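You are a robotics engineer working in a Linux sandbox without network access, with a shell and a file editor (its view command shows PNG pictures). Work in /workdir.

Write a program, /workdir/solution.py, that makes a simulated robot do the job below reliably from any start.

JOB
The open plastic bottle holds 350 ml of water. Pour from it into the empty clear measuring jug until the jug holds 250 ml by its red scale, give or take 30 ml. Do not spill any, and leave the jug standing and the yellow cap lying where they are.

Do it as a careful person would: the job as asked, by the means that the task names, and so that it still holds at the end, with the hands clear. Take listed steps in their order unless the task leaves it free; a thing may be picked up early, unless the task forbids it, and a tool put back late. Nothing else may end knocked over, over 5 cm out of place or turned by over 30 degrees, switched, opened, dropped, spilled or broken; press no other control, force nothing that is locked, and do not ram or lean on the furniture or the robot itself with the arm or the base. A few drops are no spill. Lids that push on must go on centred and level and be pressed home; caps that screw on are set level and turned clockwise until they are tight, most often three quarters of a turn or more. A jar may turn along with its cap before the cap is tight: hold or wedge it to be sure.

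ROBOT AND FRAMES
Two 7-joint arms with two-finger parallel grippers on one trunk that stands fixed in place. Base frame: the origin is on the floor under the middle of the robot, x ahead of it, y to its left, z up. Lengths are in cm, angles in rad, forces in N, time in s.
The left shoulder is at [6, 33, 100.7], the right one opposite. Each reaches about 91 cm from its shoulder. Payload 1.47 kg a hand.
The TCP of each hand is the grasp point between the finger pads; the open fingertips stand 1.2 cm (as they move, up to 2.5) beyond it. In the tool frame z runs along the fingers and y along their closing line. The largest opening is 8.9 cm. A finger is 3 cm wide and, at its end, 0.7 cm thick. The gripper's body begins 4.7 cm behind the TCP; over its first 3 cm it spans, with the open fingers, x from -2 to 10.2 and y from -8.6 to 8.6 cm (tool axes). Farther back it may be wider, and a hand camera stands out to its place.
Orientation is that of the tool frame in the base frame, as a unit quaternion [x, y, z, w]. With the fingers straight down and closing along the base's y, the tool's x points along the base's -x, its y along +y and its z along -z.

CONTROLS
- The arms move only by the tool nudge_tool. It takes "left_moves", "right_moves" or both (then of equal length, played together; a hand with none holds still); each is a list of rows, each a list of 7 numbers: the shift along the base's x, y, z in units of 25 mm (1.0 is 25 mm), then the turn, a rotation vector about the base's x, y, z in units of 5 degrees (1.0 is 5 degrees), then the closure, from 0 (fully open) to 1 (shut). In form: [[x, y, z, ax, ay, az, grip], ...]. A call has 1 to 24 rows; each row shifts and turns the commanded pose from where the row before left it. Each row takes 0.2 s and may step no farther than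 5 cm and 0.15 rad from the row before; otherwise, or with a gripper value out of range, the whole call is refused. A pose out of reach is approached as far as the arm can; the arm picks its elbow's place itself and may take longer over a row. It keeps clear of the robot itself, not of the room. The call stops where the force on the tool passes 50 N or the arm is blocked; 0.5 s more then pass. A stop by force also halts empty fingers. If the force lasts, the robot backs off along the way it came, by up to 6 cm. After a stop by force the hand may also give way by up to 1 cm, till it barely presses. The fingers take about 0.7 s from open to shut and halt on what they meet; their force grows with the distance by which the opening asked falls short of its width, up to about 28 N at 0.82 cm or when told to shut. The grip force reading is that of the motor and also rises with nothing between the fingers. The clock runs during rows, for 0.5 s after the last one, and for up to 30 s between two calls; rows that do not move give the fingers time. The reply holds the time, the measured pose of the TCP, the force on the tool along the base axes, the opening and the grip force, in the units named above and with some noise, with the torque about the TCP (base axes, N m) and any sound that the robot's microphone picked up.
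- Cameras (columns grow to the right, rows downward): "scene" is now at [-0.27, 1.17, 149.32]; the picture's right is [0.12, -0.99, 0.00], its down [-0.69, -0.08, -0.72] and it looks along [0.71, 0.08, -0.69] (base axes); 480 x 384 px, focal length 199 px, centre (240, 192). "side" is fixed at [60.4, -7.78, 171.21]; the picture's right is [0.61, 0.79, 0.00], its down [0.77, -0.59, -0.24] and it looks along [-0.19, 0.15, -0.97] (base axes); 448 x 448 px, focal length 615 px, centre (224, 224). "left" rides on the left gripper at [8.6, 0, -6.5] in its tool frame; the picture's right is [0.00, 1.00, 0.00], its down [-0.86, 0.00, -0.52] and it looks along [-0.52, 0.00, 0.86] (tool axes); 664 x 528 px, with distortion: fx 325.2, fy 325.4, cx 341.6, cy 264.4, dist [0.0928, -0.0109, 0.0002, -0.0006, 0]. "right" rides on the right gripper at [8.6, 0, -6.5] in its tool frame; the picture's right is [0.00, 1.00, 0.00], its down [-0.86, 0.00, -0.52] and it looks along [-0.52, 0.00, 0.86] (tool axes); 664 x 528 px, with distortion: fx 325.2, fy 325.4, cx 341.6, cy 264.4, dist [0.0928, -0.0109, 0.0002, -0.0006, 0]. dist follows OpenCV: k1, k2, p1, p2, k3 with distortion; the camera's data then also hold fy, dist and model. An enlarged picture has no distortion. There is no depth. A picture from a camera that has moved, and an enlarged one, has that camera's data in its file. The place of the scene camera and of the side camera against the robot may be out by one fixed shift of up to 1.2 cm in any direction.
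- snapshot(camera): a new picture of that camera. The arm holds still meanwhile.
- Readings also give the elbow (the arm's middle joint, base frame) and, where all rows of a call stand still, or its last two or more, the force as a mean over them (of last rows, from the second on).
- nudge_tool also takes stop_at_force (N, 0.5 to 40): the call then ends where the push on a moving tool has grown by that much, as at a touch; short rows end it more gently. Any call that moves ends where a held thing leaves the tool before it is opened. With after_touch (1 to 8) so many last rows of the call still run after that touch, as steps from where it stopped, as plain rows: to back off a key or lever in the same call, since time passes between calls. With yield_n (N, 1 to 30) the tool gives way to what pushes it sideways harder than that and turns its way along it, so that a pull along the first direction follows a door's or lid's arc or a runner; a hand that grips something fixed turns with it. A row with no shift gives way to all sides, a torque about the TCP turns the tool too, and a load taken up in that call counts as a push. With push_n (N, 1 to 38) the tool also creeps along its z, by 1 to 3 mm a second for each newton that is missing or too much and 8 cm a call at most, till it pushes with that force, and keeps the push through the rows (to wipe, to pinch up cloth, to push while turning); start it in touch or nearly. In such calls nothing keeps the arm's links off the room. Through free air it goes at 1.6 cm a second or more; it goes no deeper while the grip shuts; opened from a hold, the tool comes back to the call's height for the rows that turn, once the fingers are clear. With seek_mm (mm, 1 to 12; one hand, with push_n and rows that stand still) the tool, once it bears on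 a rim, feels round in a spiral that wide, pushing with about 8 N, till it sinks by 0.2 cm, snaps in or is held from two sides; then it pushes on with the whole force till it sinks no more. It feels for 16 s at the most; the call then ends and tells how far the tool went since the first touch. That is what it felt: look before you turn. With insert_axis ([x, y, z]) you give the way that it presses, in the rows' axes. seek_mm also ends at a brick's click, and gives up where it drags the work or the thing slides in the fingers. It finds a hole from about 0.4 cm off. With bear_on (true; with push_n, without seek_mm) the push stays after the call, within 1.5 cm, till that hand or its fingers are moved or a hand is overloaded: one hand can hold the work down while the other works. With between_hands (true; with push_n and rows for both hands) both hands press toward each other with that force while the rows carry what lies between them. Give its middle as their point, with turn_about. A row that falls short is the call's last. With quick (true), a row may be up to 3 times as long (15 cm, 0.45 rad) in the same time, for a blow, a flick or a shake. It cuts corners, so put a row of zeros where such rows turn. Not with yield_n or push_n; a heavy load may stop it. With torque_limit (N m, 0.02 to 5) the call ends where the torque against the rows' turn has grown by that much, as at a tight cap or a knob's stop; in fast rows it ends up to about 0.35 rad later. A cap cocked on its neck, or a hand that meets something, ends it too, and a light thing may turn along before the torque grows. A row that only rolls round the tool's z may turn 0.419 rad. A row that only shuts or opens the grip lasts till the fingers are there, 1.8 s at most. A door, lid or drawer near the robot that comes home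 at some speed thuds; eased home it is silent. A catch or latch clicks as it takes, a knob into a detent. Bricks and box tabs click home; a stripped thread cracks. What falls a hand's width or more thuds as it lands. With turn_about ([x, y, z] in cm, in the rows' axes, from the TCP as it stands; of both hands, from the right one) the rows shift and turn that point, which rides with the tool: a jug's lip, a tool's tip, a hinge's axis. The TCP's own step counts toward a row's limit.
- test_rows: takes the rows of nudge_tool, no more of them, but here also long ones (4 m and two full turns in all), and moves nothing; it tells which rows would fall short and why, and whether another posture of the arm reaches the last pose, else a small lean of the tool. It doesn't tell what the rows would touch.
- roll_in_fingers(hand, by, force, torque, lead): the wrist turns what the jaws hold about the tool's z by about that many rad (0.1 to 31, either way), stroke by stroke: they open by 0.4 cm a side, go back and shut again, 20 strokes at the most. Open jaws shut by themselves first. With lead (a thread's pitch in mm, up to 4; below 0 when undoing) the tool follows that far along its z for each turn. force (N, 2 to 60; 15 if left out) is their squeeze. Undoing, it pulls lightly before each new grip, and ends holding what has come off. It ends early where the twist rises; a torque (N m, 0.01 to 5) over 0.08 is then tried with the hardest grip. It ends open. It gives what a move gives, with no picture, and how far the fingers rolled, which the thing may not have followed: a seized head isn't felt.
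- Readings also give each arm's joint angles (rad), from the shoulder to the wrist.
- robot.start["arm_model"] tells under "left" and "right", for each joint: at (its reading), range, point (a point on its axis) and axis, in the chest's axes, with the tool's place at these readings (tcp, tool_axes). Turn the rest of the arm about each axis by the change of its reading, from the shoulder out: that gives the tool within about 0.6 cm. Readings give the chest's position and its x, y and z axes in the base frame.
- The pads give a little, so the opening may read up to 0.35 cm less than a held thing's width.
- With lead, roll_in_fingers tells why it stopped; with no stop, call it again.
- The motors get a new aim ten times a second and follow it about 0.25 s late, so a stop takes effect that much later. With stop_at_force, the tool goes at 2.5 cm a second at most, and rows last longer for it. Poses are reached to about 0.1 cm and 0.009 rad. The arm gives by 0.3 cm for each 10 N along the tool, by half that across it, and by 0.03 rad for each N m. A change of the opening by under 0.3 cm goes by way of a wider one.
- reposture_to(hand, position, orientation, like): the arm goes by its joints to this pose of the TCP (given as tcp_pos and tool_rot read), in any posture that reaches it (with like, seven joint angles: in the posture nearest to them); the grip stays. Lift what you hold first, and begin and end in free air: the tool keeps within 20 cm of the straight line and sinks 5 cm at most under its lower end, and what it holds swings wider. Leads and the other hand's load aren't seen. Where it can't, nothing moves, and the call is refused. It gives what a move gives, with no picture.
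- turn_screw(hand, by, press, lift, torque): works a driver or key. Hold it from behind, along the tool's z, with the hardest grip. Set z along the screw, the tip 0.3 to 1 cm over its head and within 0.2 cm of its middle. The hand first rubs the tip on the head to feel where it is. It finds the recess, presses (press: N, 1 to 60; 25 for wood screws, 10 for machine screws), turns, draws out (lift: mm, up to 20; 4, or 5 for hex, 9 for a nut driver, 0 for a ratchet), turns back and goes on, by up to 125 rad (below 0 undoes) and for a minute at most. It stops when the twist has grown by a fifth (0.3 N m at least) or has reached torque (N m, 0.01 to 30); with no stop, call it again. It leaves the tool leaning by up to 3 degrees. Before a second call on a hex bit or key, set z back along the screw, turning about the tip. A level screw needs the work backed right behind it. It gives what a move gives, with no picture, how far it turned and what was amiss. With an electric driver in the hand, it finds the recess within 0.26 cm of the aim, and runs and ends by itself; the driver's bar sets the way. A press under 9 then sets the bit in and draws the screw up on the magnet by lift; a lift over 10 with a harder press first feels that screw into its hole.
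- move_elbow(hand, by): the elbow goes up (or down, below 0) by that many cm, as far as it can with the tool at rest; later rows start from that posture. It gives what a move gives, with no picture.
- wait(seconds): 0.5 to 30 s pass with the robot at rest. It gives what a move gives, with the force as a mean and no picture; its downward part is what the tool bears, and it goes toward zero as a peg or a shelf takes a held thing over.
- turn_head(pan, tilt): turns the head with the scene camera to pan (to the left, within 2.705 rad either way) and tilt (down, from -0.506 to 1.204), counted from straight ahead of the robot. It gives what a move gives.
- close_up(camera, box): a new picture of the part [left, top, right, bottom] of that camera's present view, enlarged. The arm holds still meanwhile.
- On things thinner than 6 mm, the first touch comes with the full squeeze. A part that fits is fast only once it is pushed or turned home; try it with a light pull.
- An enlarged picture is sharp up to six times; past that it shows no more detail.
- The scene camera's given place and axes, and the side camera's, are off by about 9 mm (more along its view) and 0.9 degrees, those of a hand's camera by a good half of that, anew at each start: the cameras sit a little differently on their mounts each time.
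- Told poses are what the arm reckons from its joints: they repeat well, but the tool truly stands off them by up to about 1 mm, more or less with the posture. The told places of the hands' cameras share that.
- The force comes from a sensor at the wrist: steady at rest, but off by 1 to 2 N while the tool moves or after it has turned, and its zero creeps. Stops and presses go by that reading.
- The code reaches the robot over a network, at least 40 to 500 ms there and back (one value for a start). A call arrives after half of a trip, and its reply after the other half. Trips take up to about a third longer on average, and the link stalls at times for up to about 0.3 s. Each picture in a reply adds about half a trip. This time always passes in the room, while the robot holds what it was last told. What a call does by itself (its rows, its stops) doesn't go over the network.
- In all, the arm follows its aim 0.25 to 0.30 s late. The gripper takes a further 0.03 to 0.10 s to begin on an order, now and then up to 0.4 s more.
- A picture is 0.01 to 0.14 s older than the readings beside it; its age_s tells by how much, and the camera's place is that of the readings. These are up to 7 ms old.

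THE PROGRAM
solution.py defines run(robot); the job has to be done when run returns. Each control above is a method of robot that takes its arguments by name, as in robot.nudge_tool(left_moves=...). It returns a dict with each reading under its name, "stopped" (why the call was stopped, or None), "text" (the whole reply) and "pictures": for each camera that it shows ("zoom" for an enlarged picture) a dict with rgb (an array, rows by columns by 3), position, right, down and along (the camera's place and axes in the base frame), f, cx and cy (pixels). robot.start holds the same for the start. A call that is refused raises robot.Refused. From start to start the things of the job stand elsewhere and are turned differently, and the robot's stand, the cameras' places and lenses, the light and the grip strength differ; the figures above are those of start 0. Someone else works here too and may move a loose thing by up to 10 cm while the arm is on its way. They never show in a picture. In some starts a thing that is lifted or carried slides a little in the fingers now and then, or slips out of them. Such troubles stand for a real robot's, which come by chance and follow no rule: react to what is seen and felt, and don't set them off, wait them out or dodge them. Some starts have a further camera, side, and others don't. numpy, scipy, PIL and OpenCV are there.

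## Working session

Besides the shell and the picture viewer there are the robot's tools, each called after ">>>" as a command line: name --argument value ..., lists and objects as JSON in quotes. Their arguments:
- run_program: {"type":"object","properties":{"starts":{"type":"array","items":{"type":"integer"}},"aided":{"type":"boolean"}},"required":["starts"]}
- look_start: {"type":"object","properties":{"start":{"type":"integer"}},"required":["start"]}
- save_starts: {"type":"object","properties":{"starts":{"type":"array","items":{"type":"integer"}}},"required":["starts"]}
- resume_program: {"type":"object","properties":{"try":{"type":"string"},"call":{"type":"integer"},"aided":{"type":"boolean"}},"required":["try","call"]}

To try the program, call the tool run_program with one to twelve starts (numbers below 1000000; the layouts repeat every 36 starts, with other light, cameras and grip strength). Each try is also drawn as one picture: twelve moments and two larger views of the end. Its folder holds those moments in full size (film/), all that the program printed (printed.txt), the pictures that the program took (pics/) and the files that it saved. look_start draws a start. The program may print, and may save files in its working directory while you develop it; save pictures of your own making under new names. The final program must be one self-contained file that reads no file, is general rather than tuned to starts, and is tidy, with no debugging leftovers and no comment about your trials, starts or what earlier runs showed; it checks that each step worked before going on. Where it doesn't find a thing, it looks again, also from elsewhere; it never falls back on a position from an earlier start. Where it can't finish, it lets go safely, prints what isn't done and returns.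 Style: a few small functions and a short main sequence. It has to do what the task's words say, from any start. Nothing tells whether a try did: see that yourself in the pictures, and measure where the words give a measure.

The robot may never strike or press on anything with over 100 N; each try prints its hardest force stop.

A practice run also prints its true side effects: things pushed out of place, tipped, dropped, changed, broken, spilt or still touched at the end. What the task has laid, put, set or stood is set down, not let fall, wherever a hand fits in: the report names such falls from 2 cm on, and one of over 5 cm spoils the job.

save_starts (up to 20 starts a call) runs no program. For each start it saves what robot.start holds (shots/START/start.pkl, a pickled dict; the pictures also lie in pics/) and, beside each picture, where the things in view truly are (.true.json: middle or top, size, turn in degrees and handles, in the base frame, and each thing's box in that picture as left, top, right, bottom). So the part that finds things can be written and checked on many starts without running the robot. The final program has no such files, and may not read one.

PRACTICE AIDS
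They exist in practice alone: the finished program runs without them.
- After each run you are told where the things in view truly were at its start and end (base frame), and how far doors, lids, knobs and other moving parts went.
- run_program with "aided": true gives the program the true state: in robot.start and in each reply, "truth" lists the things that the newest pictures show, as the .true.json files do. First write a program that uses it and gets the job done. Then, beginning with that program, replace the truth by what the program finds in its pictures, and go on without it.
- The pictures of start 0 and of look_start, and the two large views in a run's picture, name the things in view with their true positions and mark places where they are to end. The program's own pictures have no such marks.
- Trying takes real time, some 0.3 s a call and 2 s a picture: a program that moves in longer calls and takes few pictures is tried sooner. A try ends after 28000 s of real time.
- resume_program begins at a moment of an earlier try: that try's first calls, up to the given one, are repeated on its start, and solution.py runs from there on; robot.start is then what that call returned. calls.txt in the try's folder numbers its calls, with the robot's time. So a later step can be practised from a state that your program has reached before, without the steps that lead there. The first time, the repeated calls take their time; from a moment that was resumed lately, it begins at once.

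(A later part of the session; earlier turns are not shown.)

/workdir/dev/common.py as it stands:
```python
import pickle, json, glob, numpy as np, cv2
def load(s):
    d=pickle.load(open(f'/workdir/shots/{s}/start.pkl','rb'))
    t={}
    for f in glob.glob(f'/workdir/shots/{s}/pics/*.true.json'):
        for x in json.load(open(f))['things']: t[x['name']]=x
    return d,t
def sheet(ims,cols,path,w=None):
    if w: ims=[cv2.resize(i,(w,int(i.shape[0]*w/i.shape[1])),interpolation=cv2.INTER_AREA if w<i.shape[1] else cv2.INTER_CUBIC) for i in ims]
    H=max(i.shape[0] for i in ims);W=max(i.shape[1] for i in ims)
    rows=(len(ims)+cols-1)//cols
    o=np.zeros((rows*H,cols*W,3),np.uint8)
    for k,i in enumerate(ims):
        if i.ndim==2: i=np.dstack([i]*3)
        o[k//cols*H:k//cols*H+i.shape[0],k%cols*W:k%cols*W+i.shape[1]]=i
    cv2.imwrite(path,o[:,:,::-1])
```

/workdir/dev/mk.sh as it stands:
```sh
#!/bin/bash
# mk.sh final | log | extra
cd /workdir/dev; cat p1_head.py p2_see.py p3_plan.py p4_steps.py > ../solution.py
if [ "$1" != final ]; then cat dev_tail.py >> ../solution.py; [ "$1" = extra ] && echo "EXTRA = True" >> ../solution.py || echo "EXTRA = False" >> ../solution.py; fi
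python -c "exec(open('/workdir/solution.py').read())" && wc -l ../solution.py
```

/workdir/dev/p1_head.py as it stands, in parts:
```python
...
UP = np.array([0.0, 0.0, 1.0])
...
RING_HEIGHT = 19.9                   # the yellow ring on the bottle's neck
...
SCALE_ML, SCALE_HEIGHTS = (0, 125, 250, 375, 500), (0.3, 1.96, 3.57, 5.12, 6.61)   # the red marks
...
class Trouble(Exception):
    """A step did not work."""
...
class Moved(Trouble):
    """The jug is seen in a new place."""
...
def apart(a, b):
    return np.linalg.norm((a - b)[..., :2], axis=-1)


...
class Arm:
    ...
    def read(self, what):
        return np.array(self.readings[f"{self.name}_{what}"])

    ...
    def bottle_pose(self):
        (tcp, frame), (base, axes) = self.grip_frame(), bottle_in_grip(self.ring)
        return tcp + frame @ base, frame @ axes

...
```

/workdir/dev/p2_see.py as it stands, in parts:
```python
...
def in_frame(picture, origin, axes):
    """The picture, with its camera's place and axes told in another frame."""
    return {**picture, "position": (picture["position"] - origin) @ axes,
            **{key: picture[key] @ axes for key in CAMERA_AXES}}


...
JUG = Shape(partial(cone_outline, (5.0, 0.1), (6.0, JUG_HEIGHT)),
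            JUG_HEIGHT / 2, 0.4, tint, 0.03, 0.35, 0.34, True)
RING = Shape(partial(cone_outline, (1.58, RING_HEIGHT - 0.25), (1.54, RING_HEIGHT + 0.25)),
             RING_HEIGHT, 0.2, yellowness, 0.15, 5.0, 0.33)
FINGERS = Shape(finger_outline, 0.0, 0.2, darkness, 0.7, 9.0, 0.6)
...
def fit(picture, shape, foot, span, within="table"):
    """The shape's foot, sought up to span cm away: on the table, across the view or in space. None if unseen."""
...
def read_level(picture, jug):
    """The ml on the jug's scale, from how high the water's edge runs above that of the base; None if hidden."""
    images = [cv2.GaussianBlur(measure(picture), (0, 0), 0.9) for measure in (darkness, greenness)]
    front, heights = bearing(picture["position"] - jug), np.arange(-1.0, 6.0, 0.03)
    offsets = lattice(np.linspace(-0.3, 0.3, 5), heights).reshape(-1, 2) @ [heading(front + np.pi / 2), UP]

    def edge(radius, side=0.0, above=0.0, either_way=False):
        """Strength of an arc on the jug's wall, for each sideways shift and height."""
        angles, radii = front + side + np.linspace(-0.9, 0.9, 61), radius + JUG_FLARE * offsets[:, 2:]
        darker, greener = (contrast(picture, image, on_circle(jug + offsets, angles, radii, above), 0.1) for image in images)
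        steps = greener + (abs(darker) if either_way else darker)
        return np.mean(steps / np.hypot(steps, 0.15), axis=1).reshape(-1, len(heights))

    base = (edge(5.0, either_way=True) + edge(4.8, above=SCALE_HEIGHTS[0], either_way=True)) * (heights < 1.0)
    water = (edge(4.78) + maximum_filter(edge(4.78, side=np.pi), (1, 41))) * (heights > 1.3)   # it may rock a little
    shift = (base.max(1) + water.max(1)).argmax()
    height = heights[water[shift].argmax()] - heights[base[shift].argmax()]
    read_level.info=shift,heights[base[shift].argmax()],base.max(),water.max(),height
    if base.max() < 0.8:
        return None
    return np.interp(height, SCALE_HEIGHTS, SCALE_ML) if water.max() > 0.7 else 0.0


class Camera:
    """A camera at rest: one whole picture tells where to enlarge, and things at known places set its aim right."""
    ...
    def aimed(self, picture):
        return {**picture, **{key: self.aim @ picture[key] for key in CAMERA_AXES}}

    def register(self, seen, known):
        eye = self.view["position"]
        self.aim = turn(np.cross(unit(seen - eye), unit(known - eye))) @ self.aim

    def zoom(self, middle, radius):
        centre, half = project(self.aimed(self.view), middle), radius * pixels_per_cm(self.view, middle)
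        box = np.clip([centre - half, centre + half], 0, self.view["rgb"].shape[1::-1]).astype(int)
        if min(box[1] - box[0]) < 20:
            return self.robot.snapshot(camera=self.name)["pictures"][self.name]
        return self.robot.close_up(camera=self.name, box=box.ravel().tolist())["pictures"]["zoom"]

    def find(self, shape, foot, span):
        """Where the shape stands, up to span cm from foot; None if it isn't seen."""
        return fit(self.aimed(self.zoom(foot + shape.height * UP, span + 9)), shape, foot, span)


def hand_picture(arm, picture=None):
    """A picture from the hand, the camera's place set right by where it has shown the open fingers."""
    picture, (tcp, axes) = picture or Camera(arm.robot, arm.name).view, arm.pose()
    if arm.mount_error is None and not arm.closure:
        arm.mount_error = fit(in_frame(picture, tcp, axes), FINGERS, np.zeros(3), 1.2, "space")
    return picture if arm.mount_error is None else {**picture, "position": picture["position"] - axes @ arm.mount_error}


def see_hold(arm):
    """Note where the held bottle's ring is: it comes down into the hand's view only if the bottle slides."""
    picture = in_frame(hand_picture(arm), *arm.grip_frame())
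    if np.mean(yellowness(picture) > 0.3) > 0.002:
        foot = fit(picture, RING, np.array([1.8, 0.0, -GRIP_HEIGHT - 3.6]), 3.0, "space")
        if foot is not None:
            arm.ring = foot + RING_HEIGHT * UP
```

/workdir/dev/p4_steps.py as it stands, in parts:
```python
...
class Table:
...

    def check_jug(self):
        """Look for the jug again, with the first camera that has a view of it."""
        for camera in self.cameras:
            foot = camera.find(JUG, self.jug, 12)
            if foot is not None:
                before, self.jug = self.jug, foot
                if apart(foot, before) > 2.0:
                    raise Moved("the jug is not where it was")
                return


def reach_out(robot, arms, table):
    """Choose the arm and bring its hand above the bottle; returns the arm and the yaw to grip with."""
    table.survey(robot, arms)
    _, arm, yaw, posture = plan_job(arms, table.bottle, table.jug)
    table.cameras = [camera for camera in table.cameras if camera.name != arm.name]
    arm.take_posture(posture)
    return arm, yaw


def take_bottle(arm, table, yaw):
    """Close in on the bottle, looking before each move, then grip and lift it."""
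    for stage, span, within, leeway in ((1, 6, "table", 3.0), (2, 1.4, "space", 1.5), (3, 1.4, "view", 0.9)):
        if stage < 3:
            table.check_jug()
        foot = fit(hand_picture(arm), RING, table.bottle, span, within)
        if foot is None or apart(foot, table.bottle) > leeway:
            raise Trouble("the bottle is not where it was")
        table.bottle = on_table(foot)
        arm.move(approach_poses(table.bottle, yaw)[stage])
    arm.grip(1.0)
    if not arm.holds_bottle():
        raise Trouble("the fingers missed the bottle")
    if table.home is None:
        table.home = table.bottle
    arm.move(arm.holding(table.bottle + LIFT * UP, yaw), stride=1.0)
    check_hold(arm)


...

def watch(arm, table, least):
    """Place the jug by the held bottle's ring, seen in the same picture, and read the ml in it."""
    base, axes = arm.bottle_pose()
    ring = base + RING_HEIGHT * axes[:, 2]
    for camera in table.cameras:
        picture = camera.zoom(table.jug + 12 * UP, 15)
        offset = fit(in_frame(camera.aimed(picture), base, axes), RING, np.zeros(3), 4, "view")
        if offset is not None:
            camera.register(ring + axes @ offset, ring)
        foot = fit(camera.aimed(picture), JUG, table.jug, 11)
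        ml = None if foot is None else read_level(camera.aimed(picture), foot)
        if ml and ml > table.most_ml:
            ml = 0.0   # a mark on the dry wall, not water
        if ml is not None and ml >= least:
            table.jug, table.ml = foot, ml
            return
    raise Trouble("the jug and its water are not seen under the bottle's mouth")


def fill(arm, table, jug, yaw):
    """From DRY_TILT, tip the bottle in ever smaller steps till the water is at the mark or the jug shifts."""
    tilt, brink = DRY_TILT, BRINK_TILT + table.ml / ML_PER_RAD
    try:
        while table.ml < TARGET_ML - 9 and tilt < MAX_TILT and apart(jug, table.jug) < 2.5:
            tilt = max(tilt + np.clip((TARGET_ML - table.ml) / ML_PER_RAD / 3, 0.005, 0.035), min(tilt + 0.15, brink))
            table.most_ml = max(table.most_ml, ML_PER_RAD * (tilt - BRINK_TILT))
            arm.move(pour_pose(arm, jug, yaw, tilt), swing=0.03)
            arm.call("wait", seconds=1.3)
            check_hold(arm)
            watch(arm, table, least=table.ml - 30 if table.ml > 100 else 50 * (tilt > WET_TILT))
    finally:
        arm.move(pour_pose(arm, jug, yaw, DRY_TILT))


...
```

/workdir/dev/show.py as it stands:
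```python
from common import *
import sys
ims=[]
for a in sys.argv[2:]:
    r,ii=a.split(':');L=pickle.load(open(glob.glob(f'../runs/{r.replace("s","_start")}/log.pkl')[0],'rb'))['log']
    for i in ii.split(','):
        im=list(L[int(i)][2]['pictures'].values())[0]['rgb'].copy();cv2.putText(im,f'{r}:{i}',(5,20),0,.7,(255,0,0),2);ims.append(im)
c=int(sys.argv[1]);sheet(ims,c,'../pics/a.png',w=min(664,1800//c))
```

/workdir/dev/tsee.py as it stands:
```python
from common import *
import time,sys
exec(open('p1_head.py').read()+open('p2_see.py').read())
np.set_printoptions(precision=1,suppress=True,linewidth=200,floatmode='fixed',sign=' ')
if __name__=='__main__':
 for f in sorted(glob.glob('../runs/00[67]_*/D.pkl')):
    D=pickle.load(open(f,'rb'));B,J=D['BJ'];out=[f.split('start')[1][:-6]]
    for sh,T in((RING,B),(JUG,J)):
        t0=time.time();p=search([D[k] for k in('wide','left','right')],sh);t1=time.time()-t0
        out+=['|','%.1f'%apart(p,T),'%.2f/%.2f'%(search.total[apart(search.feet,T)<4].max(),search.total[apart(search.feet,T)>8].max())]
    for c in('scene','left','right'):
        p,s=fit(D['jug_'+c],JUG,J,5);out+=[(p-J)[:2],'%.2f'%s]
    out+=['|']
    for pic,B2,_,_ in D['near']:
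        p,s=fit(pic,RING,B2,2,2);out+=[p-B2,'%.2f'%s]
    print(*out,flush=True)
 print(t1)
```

View /workdir/pics/a.png

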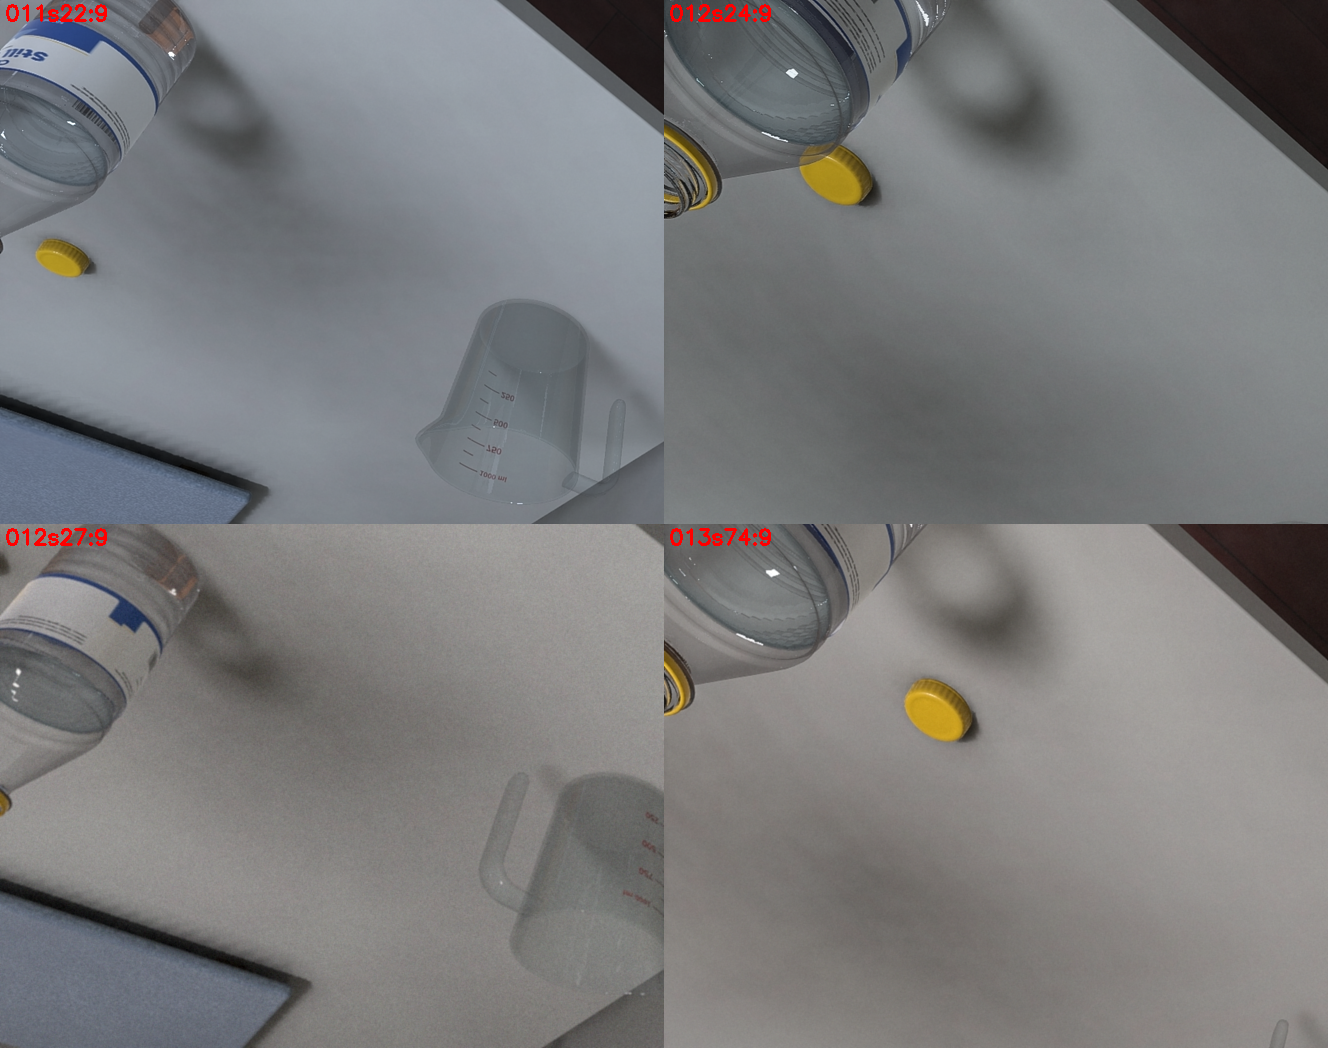

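```bash
cd /workdir/dev; for f in ../runs/01[1-4]*/log.txt; do echo -n "$(echo $f | cut -c9-21 | sed 's/_start/s/;s/\/.*//') $(grep -o 'R \[[^]]*\] [0-9.]*' $f | sed 's/.*\] //' | sort | head -1) $(grep -c 'RING view 4.*MISS' $f); "; done; python - <<'E'
s=open('p2_see.py').read()
s=s.replace("0.15, 5.0, 0.33)","0.15, 5.0, 0.42)")
s=s.replace('''    if base.max() < 0.8:
        return None
    return np.interp(height, SCALE_HEIGHTS, SCALE_ML) if water.max() > 0.7 else 0.0
''','''    if water.max() < 0.7:
        return 0.0 if base.max() > 0.6 else None
    return np.interp(height, SCALE_HEIGHTS, SCALE_ML) if base.max() > 0.8 else None
''')
open('p2_see.py','w').write(s)
s=open('p4_steps.py').read()
s=s.replace('''        foot = fit(hand_picture(arm), RING, table.bottle, span, within)
''','''        from_afar = Camera(arm.robot, arm.name).zoom(table.bottle + RING_HEIGHT * UP, 9) if stage == 1 else None
        foot = fit(hand_picture(arm, from_afar), RING, table.bottle, span, within)
''')
open('p4_steps.py','w').write(s)
E
cat ../runs/014*/log.txt | grep -o 'ml [0-9-]* \[[^]]*\]' | tr -d '[]' | awk '$6>0.7 {print $5}' | sort | head -30 | paste -s;  for f in ../runs/014*/log.txt; do echo -n "$(echo $f | cut -c9-21 | sed 's/_start/s/;s/\/.*//') $(grep -o 'J \[[^]]*\] [0-9.]*' $f | sed 's/.*\] //' | sort | head -1); "; done
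```

```text
011s10 0.59 0; 011s11 0.60 0; 011s14 0.47 0; 011s15 0.62 0; 011s16 0.50 0; 011s17 0.62 0; 011s18 0.60 0; 011s19 0.62 0; 011s20 0.54 0; 011s21 0.62 0; 011s22 0.58 0; 011s6 0.60 0; 012s23 0.55 0; 012s24 0.64 0; 012s25 0.61 0; 012s26 0.60 0; 012s27 0.62 0; 012s28 0.60 0; 012s29  0; 012s30 0.39 0; 012s31 0.62 0; 012s32 0.59 0; 012s33 0.62 0; 012s34 0.56 0; 013s29 0.58 0; 013s35 0.45 0; 013s65 0.60 0; 013s72 0.62 0; 013s73 0.33 2; 013s74 0.59 0; 013s75 0.64 0; 013s76 0.61 0; 013s77 0.64 0; 013s79 0.61 0; 013s80 0.63 0; 013s81 0.61 0; 014s112 0.58 0; 014s114 0.61 0; 014s116 0.62 0; 014s120 0.61 0; 014s121 0.33 4; 014s122 0.55 0; 014s123 0.57 0; 014s124 0.62 0; 014s126 0.59 0; 014s128 0.65 0; 0.54	0.56	0.62	1.01	1.03	1.03	1.07	1.08	1.11	1.11	1.13	1.14	1.15	1.15	1.19	1.26	1.26	1.26	1.29	1.3	1.3	1.3	1.31	1.31	1.31	1.31	1.32	1.33	1.34	1.35
014s112 0.52; 014s114 0.53; 014s116 0.53; 014s120 0.51; 014s121 0.34; 014s122 0.49; 014s123 0.43; 014s124 0.45; 014s126 0.54; 014s128 0.55; 
```

```bash
cd /workdir/dev; python - <<'E'
s=open('p2_see.py').read()
s=s.replace("0.15, 5.0, 0.42)","0.15, 5.0, 0.33)")
s=s.replace("foot = fit(picture, RING, np.array([1.8","foot = fit(picture, RING._replace(enough=0.45), np.array([1.8")
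open('p2_see.py','w').write(s)
E
awk '$1>=50 && $1<=140' ../runs/013_start73/log.txt | grep -v "see_hold" | cut -c1-190
```

```text
 53  78.5 fit RING space 3.0 [  0.6    0.3  -10.59] 0.34 
 55  81.0 fit RING space 3.0 [  0.06   0.21 -10.91] 0.67 
 57  83.7 fit RING space 3.0 [  0.12   0.29 -10.93] 0.67 
 58  83.7 fit JUG table 12 [0.29 0.05 0.  ] 0.37 
 60  87.5 fit RING space 3.0 [  0.17   0.25 -10.97] 0.67 
 62  90.3 fit RING space 3.0 [  0.12   0.28 -11.  ] 0.67 
 64  93.0 fit RING space 3.0 [  0.1    0.29 -11.04] 0.67 
 66  95.8 fit RING space 3.0 [  0.15   0.28 -11.06] 0.67 
 68  98.5 fit RING space 3.0 [  0.42   0.31 -11.17] 0.57 
 70 101.5 fit JUG table 11 [12.15  1.04  0.  ] 0.25 MISS
 71 101.5 fit RING view 4 [-1.44 -1.4   1.93] 0.08 MISS
 71 101.5 watch tilt 61.9 g 405 R [0.2  0.13 0.43] 0.69 J [-0.18  0.2   0.  ] 0.67 ml 0 [1.   0.02 1.27 0.44 3.6 ]
 74 109.2 fit RING space 3.0 [  0.39   0.28 -11.21] 0.57 
 75 109.2 fit JUG table 11 [11.4   1.03  0.  ] 0.24 MISS
 76 109.2 watch tilt 70.6 g 407 R [-0.08 -0.06  0.04] 0.69 R [-0.42 -0.39  0.34] 0.33 J [0.37 1.15 0.  ] 0.63 ml 0 [ 1.   -0.22  1.27  0.51  3.57]
 79 117.9 fit RING space 3.0 [  0.37   0.2  -11.23] 0.58 
 80 117.9 fit JUG table 11 [11.57  1.06  0.  ] 0.30 MISS
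 81 117.9 watch tilt 77.8 g 409 R [-0.02 -0.02 -0.01] 0.79 R [0. 0. 0.] 0.36 J [0.33 1.08 0.  ] 0.61 ml 0 [ 1.   -0.16  1.28  0.51  3.63]
 84 125.9 fit RING space 3.0 [  0.39   0.3  -11.2 ] 0.57 
 85 125.9 fit JUG table 11 [11.98  1.2   0.  ] 0.30 MISS
 86 125.9 watch tilt 80.3 g 418 R [-0.12 -0.09  0.02] 0.82 R [-0.07 -0.09 -0.02] 0.37 J [0.12 0.93 0.  ] 0.58 ml 0 [1.   0.2  1.24 0.56 3.6 ]
 89 133.4 fit RING space 3.0 [  0.39   0.25 -11.2 ] 0.60 
 90 133.4 fit JUG table 11 [11.65  1.12  0.  ] 0.28 MISS
 91 133.4 watch tilt 81.9 g 403 R [ 0.03  0.02 -0.01] 0.83 R [0. 0. 0.] 0.38 J [0.15 0.93 0.  ] 0.57 ml 0 [1.   0.17 1.31 0.56 3.6 ]
 94 141.2 fit RING space 3.0 [  0.37   0.2  -11.23] 0.61 
 95 141.2 fit JUG table 11 [11.52  1.08  0.  ] 0.31 MISS
 96 141.2 watch tilt 84.1 g 353 R [0.04 0.04 0.03] 0.83 R [ 0.04  0.03 -0.03] 0.40 J [0.12 0.84 0.  ] 0.57 ml 75 [1.   0.17 1.38 0.97 1.29]
 99 148.9 fit RING space 3.0 [  0.4    0.29 -11.2 ] 0.61 
100 148.9 fit JUG table 11 [11.61  1.15  0.  ] 0.28 MISS
101 148.9 watch tilt 85.7 g 327 R [-0.08 -0.08 -0.02] 0.82 R [-0.07 -0.09 -0.01] 0.40 J [0.31 1.   0.  ] 0.55 ml 106 [1.   0.14 1.37 0.98 1.71]
104 156.9 fit RING space 3.0 [  0.39   0.29 -11.21] 0.60 
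105 156.9 fit JUG table 11 [11.78  1.18  0.  ] 0.29 MISS
106 156.9 watch tilt 87.9 g 294 R [-0.03 -0.02  0.01] 0.81 R [-0.03 -0.03  0.02] 0.42 J [0.37 1.21 0.  ] 0.53 ml 157 [1.   0.05 1.35 1.34 2.37]
109 164.6 fit RING space 3.0 [  0.39   0.25 -11.2 ] 0.60 
110 164.6 fit JUG table 11 [11.42  1.18  0.  ] 0.29 MISS
111 164.6 watch tilt 89.6 g 264 R [ 0.03  0.02 -0.01] 0.79 R [ 0.04  0.03 -0.04] 0.44 J [0.34 1.12 0.  ] 0.55 ml 192 [2.   0.05 1.39 1.54 2.82]
114 172.1 fit RING space 3.0 [  0.42   0.26 -11.17] 0.59 
115 172.1 fit JUG table 11 [11.69  1.12  0.  ] 0.29 MISS
116 172.1 watch tilt 89.6 g 230 R [-0.03 -0.02  0.01] 0.78 R [-0.01 -0.02 -0.01] 0.43 J [0.79 1.3  0.  ] 0.55 ml 199 [ 1.   -0.28  1.37  1.32  2.91]
119 179.7 fit RING space 3.0 [  0.39   0.22 -11.21] 0.59 
120 179.7 fit JUG table 11 [12.1   1.35  0.  ] 0.28 MISS
121 179.7 watch tilt 90.6 g 215 R [0.02 0.02 0.01] 0.77 R [ 0.03  0.03 -0.02] 0.43 J [0.6  1.21 0.  ] 0.56 ml 208 [ 1.   -0.19  1.33  1.57  3.03]
124 186.9 fit RING space 3.0 [  0.12   0.14 -11.14] 0.64 
125 186.9 fit JUG table 11 [11.37  0.99  0.  ] 0.29 MISS
126 186.9 watch tilt 91.0 g 206 R [ 0.17  0.1  -0.1 ] 0.80 R [ 0.11  0.14 -0.01] 0.44 J [0.29 0.96 0.  ] 0.56 ml 217 [ 1.   -0.13  1.31  1.53  3.15]
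129 193.9 fit RING space 3.0 [  0.1    0.13 -11.16] 0.63 
130 193.9 fit JUG table 11 [11.52  1.08  0.  ] 0.29 MISS
131 193.9 watch tilt 91.9 g 180 R [0.02 0.02 0.01] 0.79 R [-0.01  0.    0.03] 0.43 J [0.29 1.05 0.  ] 0.54 ml 243 [ 2.   -0.19  1.3   1.44  3.48]
134 202.4 fit JUG table 11 [11.4   0.83  0.  ] 0.24 MISS
135 202.4 fit RING view 4 [-0.64 -0.59  1.78] 0.07 MISS
135 202.4 watch tilt 61.9 g 160 R [ 0.35  0.26 -0.05] 0.69 J [0.26 1.08 0.  ] 0.59 ml 248 [ 2.   -0.13  1.36  1.72  3.54]
137 210.5 fit RING space 3.0 [ -0.3    0.23 -11.67] 0.67 
138 210.5 fit JUG table 12 [-0.91 -0.09  0.  ] 0.40 
140 214.2 fit RING space 3.0 [ -0.31   0.27 -11.67] 0.67 
```

```bash
cd /workdir/dev; python - <<'E'
s=open('p4_steps.py').read()
a=s.index('    def check_jug(');b=s.index('def reach_out')
s=s[:a]+'''    def check_jug(self):
        """Look for the jug again: it has moved if a camera sees it elsewhere and none in its old place."""
        before = self.jug
        for camera in self.cameras:
            foot = camera.find(JUG, before, 12)
            if foot is not None:
                self.jug = foot
                if apart(foot, before) < 2.0:
                    return
        if self.jug is not before:
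            raise Moved("the jug is not where it was")


'''+s[b:]
a=s.index('def watch(');b=s.index('def fill(')
s=s[:a]+'''def watch(arm, table, least):
    """Place the jug by the held bottle's ring, seen in the same picture, and read the ml in it."""
    (base, axes), before = arm.bottle_pose(), table.jug
    ring = base + RING_HEIGHT * axes[:, 2]
    for camera in table.cameras:
        picture = camera.zoom(before + 12 * UP, 15)
        offset = fit(in_frame(camera.aimed(picture), base, axes), RING, np.zeros(3), 4, "view")
        if offset is not None:
            camera.register(ring + axes @ offset, ring)
        foot = fit(camera.aimed(picture), JUG, before, 11)
        ml = None if foot is None else read_level(camera.aimed(picture), foot)
        if ml and ml > table.most_ml:
            ml = 0.0   # a mark on the dry wall, not water
        if ml is not None and ml >= least:
            table.jug, table.ml = foot, ml
            if apart(foot, before) < 2.0:
                return
    if table.jug is before:
        raise Trouble("the jug and its water are not seen under the bottle's mouth")


'''+s[b:]
open('p4_steps.py','w').write(s)
E
./mk.sh log; python show.py 2 013s73:95,96
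```

```text
879 ../solution.py
```

View /workdir/pics/a.png

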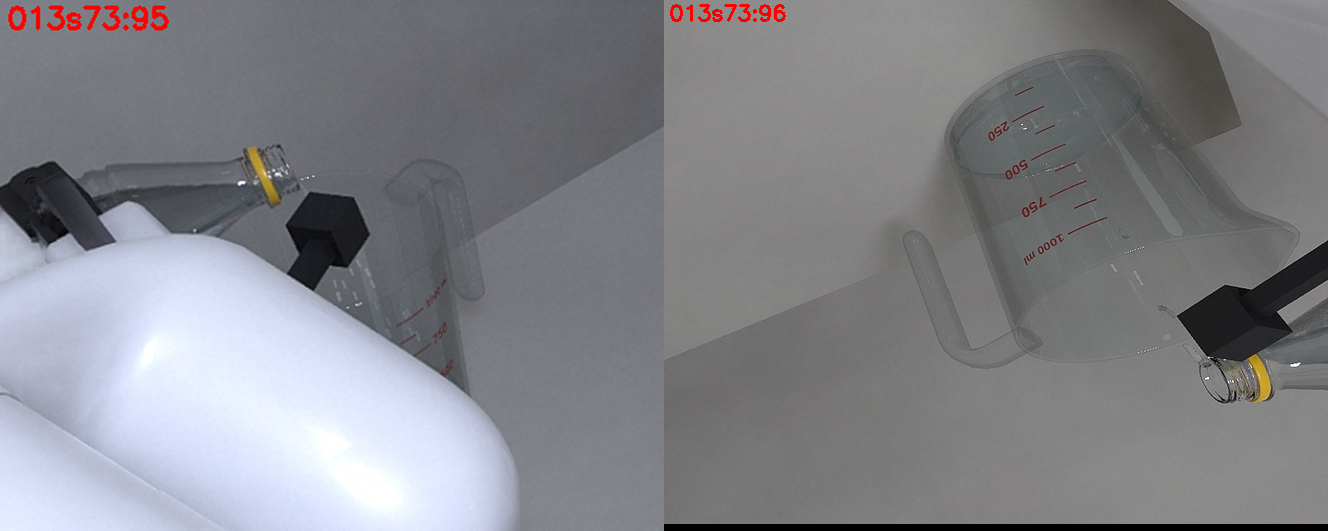

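>>> run_program --starts '[145,157,173,155,175,160,166,178,147,153,154,179]'

```text
start 145: the program ran to its end; ended at 211 s after 184 calls; force stops 0; side effects: none; picture: runs/015_start145/film.png
truly, at the start (base frame, cm): water bottle middle [43.7, 3.4, 85.6], turned -24.0 degrees; measuring jug middle [75.2, 25.6, 82.2], turned -28.0 degrees
truly, at the end (base frame, cm): water bottle middle [44.0, 3.8, 85.6], turned -23.0 degrees; measuring jug middle [75.2, 25.6, 82.2], turned -28.0 degrees
 13   5.4 plan_job left cost 1.71 yaw -0.17 [43.62  3.26] [73.77 26.19]
Done: the jug was last seen to hold 250 ml of the 250 ml asked for.
levels 189 201 213 215 241 248 250 q4 1.94 FINAL 250 243 255

start 157: the program ran to its end; ended at 227 s after 214 calls; force stops 0; side effects: none; picture: runs/015_start157/film.png
truly, at the start (base frame, cm): water bottle middle [50.3, -16.8, 85.6], turned 5.0 degrees; measuring jug middle [75.6, 22.1, 82.2], turned -26.0 degrees
truly, at the end (base frame, cm): water bottle middle [50.2, -17.1, 85.6], turned 2.0 degrees; measuring jug middle [75.6, 22.1, 82.2], turned -26.0 degrees
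 13   4.9 plan_job left cost 1.20 yaw -0.84 [ 50.74 -16.59] [74.98 23.32]
Done: the jug was last seen to hold 248 ml of the 250 ml asked for.
levels 208 234 -1 241 243 -1 248 q4 1.87 FINAL 243 255 255

start 173: the program ran to its end; ended at 176 s after 164 calls; force stops 0; side effects: none; picture: runs/015_start173/film.png
truly, at the start (base frame, cm): water bottle middle [58.1, 0.6, 85.6], turned 85.0 degrees; measuring jug middle [75.3, 12.3, 82.2], turned -103.0 degrees
truly, at the end (base frame, cm): water bottle middle [58.2, 0.6, 85.6], turned 85.0 degrees; measuring jug middle [75.3, 12.3, 82.2], turned -103.0 degrees
   STOP 2 reposture_to stopped (left hand): the arm was blocked; the commanded pose is now the measured one
Trouble: the left hand did not get there: stopped (left hand): the arm was blocked; the commanded pose is now the measured one.
   STOP 4 reposture_to stopped (left hand): the arm was blocked (forearm on something outside); the commanded pose is now the measured one
Trouble: the left hand did not get there: stopped (left hand): the arm was blocked (forearm on something outside); the commanded pose is now the measured one.
   STOP 6 reposture_to stopped (left hand): the arm was blocked; the commanded pose is now the measured one
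Trouble: the left hand did not get there: stopped (left hand): the arm was blocked; the commanded pose is now the measured one.
   STOP 8 reposture_to stopped (left hand): the arm was blocked (forearm on something outside); the commanded pose is now the measured one
Trouble: the left hand did not get there: stopped (left hand): the arm was blocked (forearm on something outside); the commanded pose is now the measured one.
 21  15.2 plan_job right cost 0.00 yaw 0.57 [58.36  0.3 ] [75.85 13.36]
Done: the jug was last seen to hold 255 ml of the 250 ml asked for.
levels 224 231 236 236 241 248 255 q4 1.12 FINAL 262 265 265

start 155: the program ran to its end; ended at 134 s after 126 calls; force stops 0; side effects: none; picture: runs/015_start155/film.png
truly, at the start (base frame, cm): water bottle middle [89.0, -8.7, 85.6], turned 165.0 degrees; measuring jug middle [84.4, 11.9, 82.2], turned -82.0 degrees
truly, at the end (base frame, cm): water bottle middle [89.1, -8.4, 85.6], turned 163.0 degrees; measuring jug middle [84.4, 11.9, 82.2], turned -82.0 degrees
 13   5.2 plan_job right cost 2.94 yaw 0.29 [88.8  -8.34] [83.92 13.71]
Done: the jug was last seen to hold 245 ml of the 250 ml asked for.
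levels 145 171 201 229 241 245 245 q4 0.69 FINAL 248 245 238

start 175: the program ran to its end; ended at 208 s after 189 calls; force stops 0; side effects: none; picture: runs/015_start175/film.png
truly, at the start (base frame, cm): water bottle middle [71.0, -2.8, 85.6], turned -44.0 degrees; measuring jug middle [78.7, 20.0, 82.2], turned -43.0 degrees
truly, at the end (base frame, cm): water bottle middle [71.2, -2.7, 85.6], turned -44.0 degrees; measuring jug middle [78.7, 20.0, 82.2], turned -43.0 degrees
 13   4.8 plan_job left cost 1.10 yaw -0.51 [70.79 -2.93] [77.46 20.95]
Done: the jug was last seen to hold 250 ml of the 250 ml asked for.
levels 192 234 234 238 241 248 250 q4 1.87 FINAL 252 250 257

start 160: the program ran to its end; ended at 198 s after 193 calls; force stops 0; side effects: none; picture: runs/015_start160/film.png
truly, at the start (base frame, cm): water bottle middle [50.4, -9.8, 85.6], turned -60.0 degrees; measuring jug middle [83.5, -11.8, 82.2], turned 15.0 degrees
truly, at the end (base frame, cm): water bottle middle [50.6, -9.5, 85.6], turned -47.0 degrees; measuring jug middle [83.5, -11.8, 82.2], turned 15.0 degrees
 13   4.9 plan_job right cost 0.65 yaw -0.02 [50.75 -9.78] [ 82.69 -12.2 ]
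Trouble: the bottle has slid 2.3 cm in the fingers.
Done: the jug was last seen to hold 255 ml of the 250 ml asked for.
levels 206 224 227 236 238 252 255 q4 1.44 FINAL 255 255 252

start 166: the program ran to its end; ended at 187 s after 191 calls; force stops 0; side effects: none; picture: runs/015_start166/film.png
truly, at the start (base frame, cm): water bottle middle [50.3, -15.8, 85.6], turned -66.0 degrees; measuring jug middle [80.3, 2.7, 82.2], turned 51.0 degrees
truly, at the end (base frame, cm): water bottle middle [50.7, -15.8, 85.6], turned -63.0 degrees; measuring jug middle [80.3, 2.7, 82.2], turned 51.0 degrees
 13   4.8 plan_job left cost 0.30 yaw -0.83 [ 49.89 -14.62] [78.72  2.43]
Done: the jug was last seen to hold 245 ml of the 250 ml asked for.
levels 173 199 222 227 238 245 245 q4 1.48 FINAL 243 241 245

start 178: the program ran to its end; ended at 187 s after 176 calls; force stops 0; side effects: none; picture: runs/015_start178/film.png
truly, at the start (base frame, cm): water bottle middle [50.9, -1.1, 85.6], turned 69.0 degrees; measuring jug middle [90.2, 9.9, 82.2], turned 48.0 degrees
truly, at the end (base frame, cm): water bottle middle [51.2, -1.1, 85.6], turned 71.0 degrees; measuring jug middle [90.2, 9.9, 82.2], turned 48.0 degrees
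 13   5.1 plan_job left cost 0.54 yaw -0.90 [50.9  -1.37] [88.97  8.41]
Done: the jug was last seen to hold 250 ml of the 250 ml asked for.
levels 201 215 231 236 241 250 250 q4 1.13 FINAL 250 248 248

start 147: the program ran to its end; ended at 224 s after 146 calls; force stops 0; side effects: none; picture: runs/015_start147/film.png
truly, at the start (base frame, cm): water bottle middle [90.0, -8.7, 85.6], turned 100.0 degrees; measuring jug middle [70.5, 15.3, 82.2], turned 153.0 degrees
truly, at the end (base frame, cm): water bottle middle [90.0, -8.6, 85.6], turned 100.0 degrees; measuring jug middle [70.5, 15.3, 82.2], turned 153.0 degrees
 13   6.2 plan_job right cost 2.02 yaw 0.29 [89.85 -8.29] [71.67 15.3 ]
Done: the jug was last seen to hold 248 ml of the 250 ml asked for.
levels 201 227 231 236 241 243 248 q4 1.29 FINAL 248 243 248

start 153: the program ran to its end; ended at 182 s after 171 calls; force stops 0; side effects: none; picture: runs/015_start153/film.png
truly, at the start (base frame, cm): water bottle middle [63.6, -20.9, 85.6], turned -152.0 degrees; measuring jug middle [71.2, 27.5, 82.2], turned 42.0 degrees
truly, at the end (base frame, cm): water bottle middle [63.6, -20.8, 85.6], turned -148.0 degrees; measuring jug middle [71.2, 27.5, 82.2], turned 42.0 degrees
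 13   4.6 plan_job right cost 1.04 yaw -0.05 [ 63.56 -21.22] [70.17 26.05]
Trouble: the bottle has slid 2.1 cm in the fingers.
Done: the jug was last seen to hold 250 ml of the 250 ml asked for.
levels 185 206 229 229 238 245 250 q4 0.93 FINAL 250 245 245

start 154: the program ran to its end; ended at 220 s after 191 calls; force stops 0; side effects: none; picture: runs/015_start154/film.png
truly, at the start (base frame, cm): water bottle middle [64.5, 6.8, 85.6], turned 102.0 degrees; measuring jug middle [80.0, -18.7, 82.2], turned 37.0 degrees
truly, at the end (base frame, cm): water bottle middle [64.5, 6.9, 85.6], turned 102.0 degrees; measuring jug middle [80.0, -18.7, 82.2], turned 37.0 degrees
 13   5.1 plan_job right cost 0.71 yaw 0.60 [64.14  6.75] [ 78.3  -19.51]
Done: the jug was last seen to hold 245 ml of the 250 ml asked for.
levels 180 199 210 227 236 243 245 q4 1.85 FINAL 245 243 248

start 179: the program ran to its end; ended at 217 s after 201 calls; force stops 0; side effects: none; picture: runs/015_start179/film.png
truly, at the start (base frame, cm): water bottle middle [56.6, -12.0, 85.6], turned -51.0 degrees; measuring jug middle [85.2, 19.2, 82.2], turned -87.0 degrees
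truly, at the end (base frame, cm): water bottle middle [56.9, -11.9, 85.6], turned -51.0 degrees; measuring jug middle [85.2, 19.2, 82.2], turned -87.0 degrees
 13   5.4 plan_job left cost 0.77 yaw -0.72 [ 57.11 -11.91] [85.73 20.9 ]
Done: the jug was last seen to hold 252 ml of the 250 ml asked for.
levels 201 217 236 241 241 243 252 q4 1.53 FINAL 250 260 255
```

```bash
cd /workdir/dev; python - <<'E'
from tsee import *
np.set_printoptions(precision=2)
for r in('015_start173','013_start29','013_start65'):
  L=pickle.load(open(f'../runs/{r}/log.pkl','rb'))['log'];print(r,L[0][2]['chest position'])
  for n,(name,k,o) in enumerate(L[:12 if '173' in r else 3]):
    if 'left_elbow' in o and k.get('hand')!='right': print(n,name,o['time'],o['left_tcp_pos'],o['left_elbow'],o['left_joint angles'],o['left_wrist_force'],o.get('stopped'))
L=pickle.load(open(f'../runs/015_start173/log.pkl','rb'))['log'];print(L[2][2]['text'][:900])
sheet([p['rgb'] for p in L[0][2]['pictures'].values()],2,'../pics/a.png',w=700)
E
cat room.py | head -40
```

```text
015_start173 [-0.0, 0.02, 100.68]
0 start 0.0 [35.77, 16.0, 123.55] [5.22, 37.91, 129.99] [1.03, -0.323, -0.361, 1.548, -0.119, 1.895, -2.494] [0.0, 0.0, 0.0] None
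2 reposture_to 3.1 [35.9, 17.19, 123.69] [3.49, 39.01, 129.8] [0.935, -0.382, -0.304, 1.613, -0.117, 1.84, -2.534] [-0.1, -0.4, -0.3] stopped (left hand): the arm was blocked; the commanded pose is now the measured one
4 reposture_to 5.8 [35.79, 17.11, 123.61] [2.62, 38.09, 129.81] [0.803, -0.377, -0.209, 1.625, -0.086, 1.826, -2.576] [0.0, 0.4, -0.3] stopped (left hand): the arm was blocked (forearm on something outside); the commanded pose is now the measured one
6 reposture_to 8.5 [35.76, 17.95, 123.7] [0.52, 37.59, 129.59] [0.627, -0.419, -0.099, 1.674, -0.052, 1.78, -2.642] [0.1, 0.0, -0.3] stopped (left hand): the arm was blocked; the commanded pose is now the measured one
8 reposture_to 11.6 [35.31, 20.1, 123.46] [-4.1, 37.32, 128.41] [0.412, -0.555, 0.021, 1.822, -0.028, 1.663, -2.742] [0.0, 0.0, -0.1] stopped (left hand): the arm was blocked (forearm on something outside); the commanded pose is now the measured one
10 reposture_to 13.8 [34.11, 24.1, 122.85] [-11.6, 36.82, 124.39] [0.239, -0.826, 0.099, 2.091, -0.066, 1.45, -2.826] [-0.5, 0.2, -0.6] None
11 turn_head 15.2 [34.12, 24.11, 122.85] [-11.6, 36.82, 124.39] [0.239, -0.826, 0.098, 2.091, -0.068, 1.45, -2.826] [-0.3, -0.2, -0.3] None
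013_start29 [0.01, -0.0, 100.68]
0 start 0.0 [27.37, 16.64, 122.62] [-3.61, 37.4, 128.5] [0.48, -0.539, 0.096, 1.765, 0.052, 1.913, -2.562] [0.0, 0.0, 0.0] None
2 reposture_to 3.2 [34.15, 24.11, 122.81] [-11.5, 36.8, 124.51] [0.241, -0.822, 0.096, 2.087, -0.068, 1.454, -2.824] [-0.9, 0.0, -0.2] None
013_start65 [-0.0, 0.0, 100.7]
0 start 0.0 [34.43, 18.62, 113.39] [-2.71, 37.08, 128.9] [0.45, -0.508, 0.012, 2.035, 0.005, 1.613, -2.679] [0.0, 0.0, 0.0] None
2 reposture_to 3.1 [34.11, 24.13, 122.92] [-11.6, 36.8, 124.4] [0.239, -0.824, 0.096, 2.086, -0.066, 1.454, -2.82] [0.4, 0.6, 0.3] None
time: 3.1
left_tcp_pos: [35.9, 17.19, 123.69]
left_tool_rot: [0.004, 1.0, -0.016, 0.022]
left_wrist_force: [-0.1, -0.4, -0.3]
left_wrist_torque: [0.05, -0.02, 0.0]
left_grip_width: 8.88
left_grip_force: 0.1
left_joint angles: [0.935, -0.382, -0.304, 1.613, -0.117, 1.84, -2.534]
left_elbow: [3.49, 39.01, 129.8]
right_tcp_pos: [34.15, -24.18, 122.88]
right_tool_rot: [0.002, 0.975, -0.002, 0.221]
right_wrist_force: [0.1, -0.1, -0.2]
right_wrist_torque: [0.02, 0.0, 0.01]
right_grip_width: 8.88
right_grip_force: 0.1
right_joint angles: [0.243, -0.824, 0.098, 2.087, -0.072, 1.454, -2.822]
right_elbow: [-11.47, -36.81, 124.51]
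the left forearm leant on something, up to 32 N
chest position: [-0.0, -0.02, 100.68]
chest axes: [[1.0, 0.0, 0.0], [0.0, 1.0, 0.0004], [0.0, -0.0004, 1.0]]
head pan, tilt: [0.386, 0.787]
stops so far: 1
stopped (left hand): the arm was blocked; the commanded pose is now 
from common import *; from lib0 import *
def rect(p,z,s=2):
    X,Y=np.meshgrid(np.arange(170,-10,-1/s),np.arange(90,-110,-1/s),indexing='ij'); P=np.dstack([X,Y,0*X+z]); uv=project(p,P).astype('f4')
    uv[(P-p['position'])@p['along']<5]=-9
    im=cv2.remap(p['rgb'],uv[...,0],uv[...,1],cv2.INTER_LINEAR)
    for x in range(0,170,20): cv2.line(im,(0,(170-x)*s),(8,(170-x)*s),(0,255,0),1);cv2.putText(im,str(x),(9,(170-x)*s+4),0,.35,(0,255,0))
    for y in range(-100,90,20):
        cv2.putText(im,str(y),((90-y)*s-8,10),0,.35,(0,255,0))
        for x in range(0,170,20): cv2.circle(im,((90-y)*s,(170-x)*s),1,(0,255,0))
    return im
ims=[]
for s in (0,1,6,10,21,29):
    d,t=load(s); ims.append(rect(d['pictures']['scene'],75));ims.append(rect(d['pictures']['scene'],0))
sheet(ims,4,'/tmp/a.png')
```

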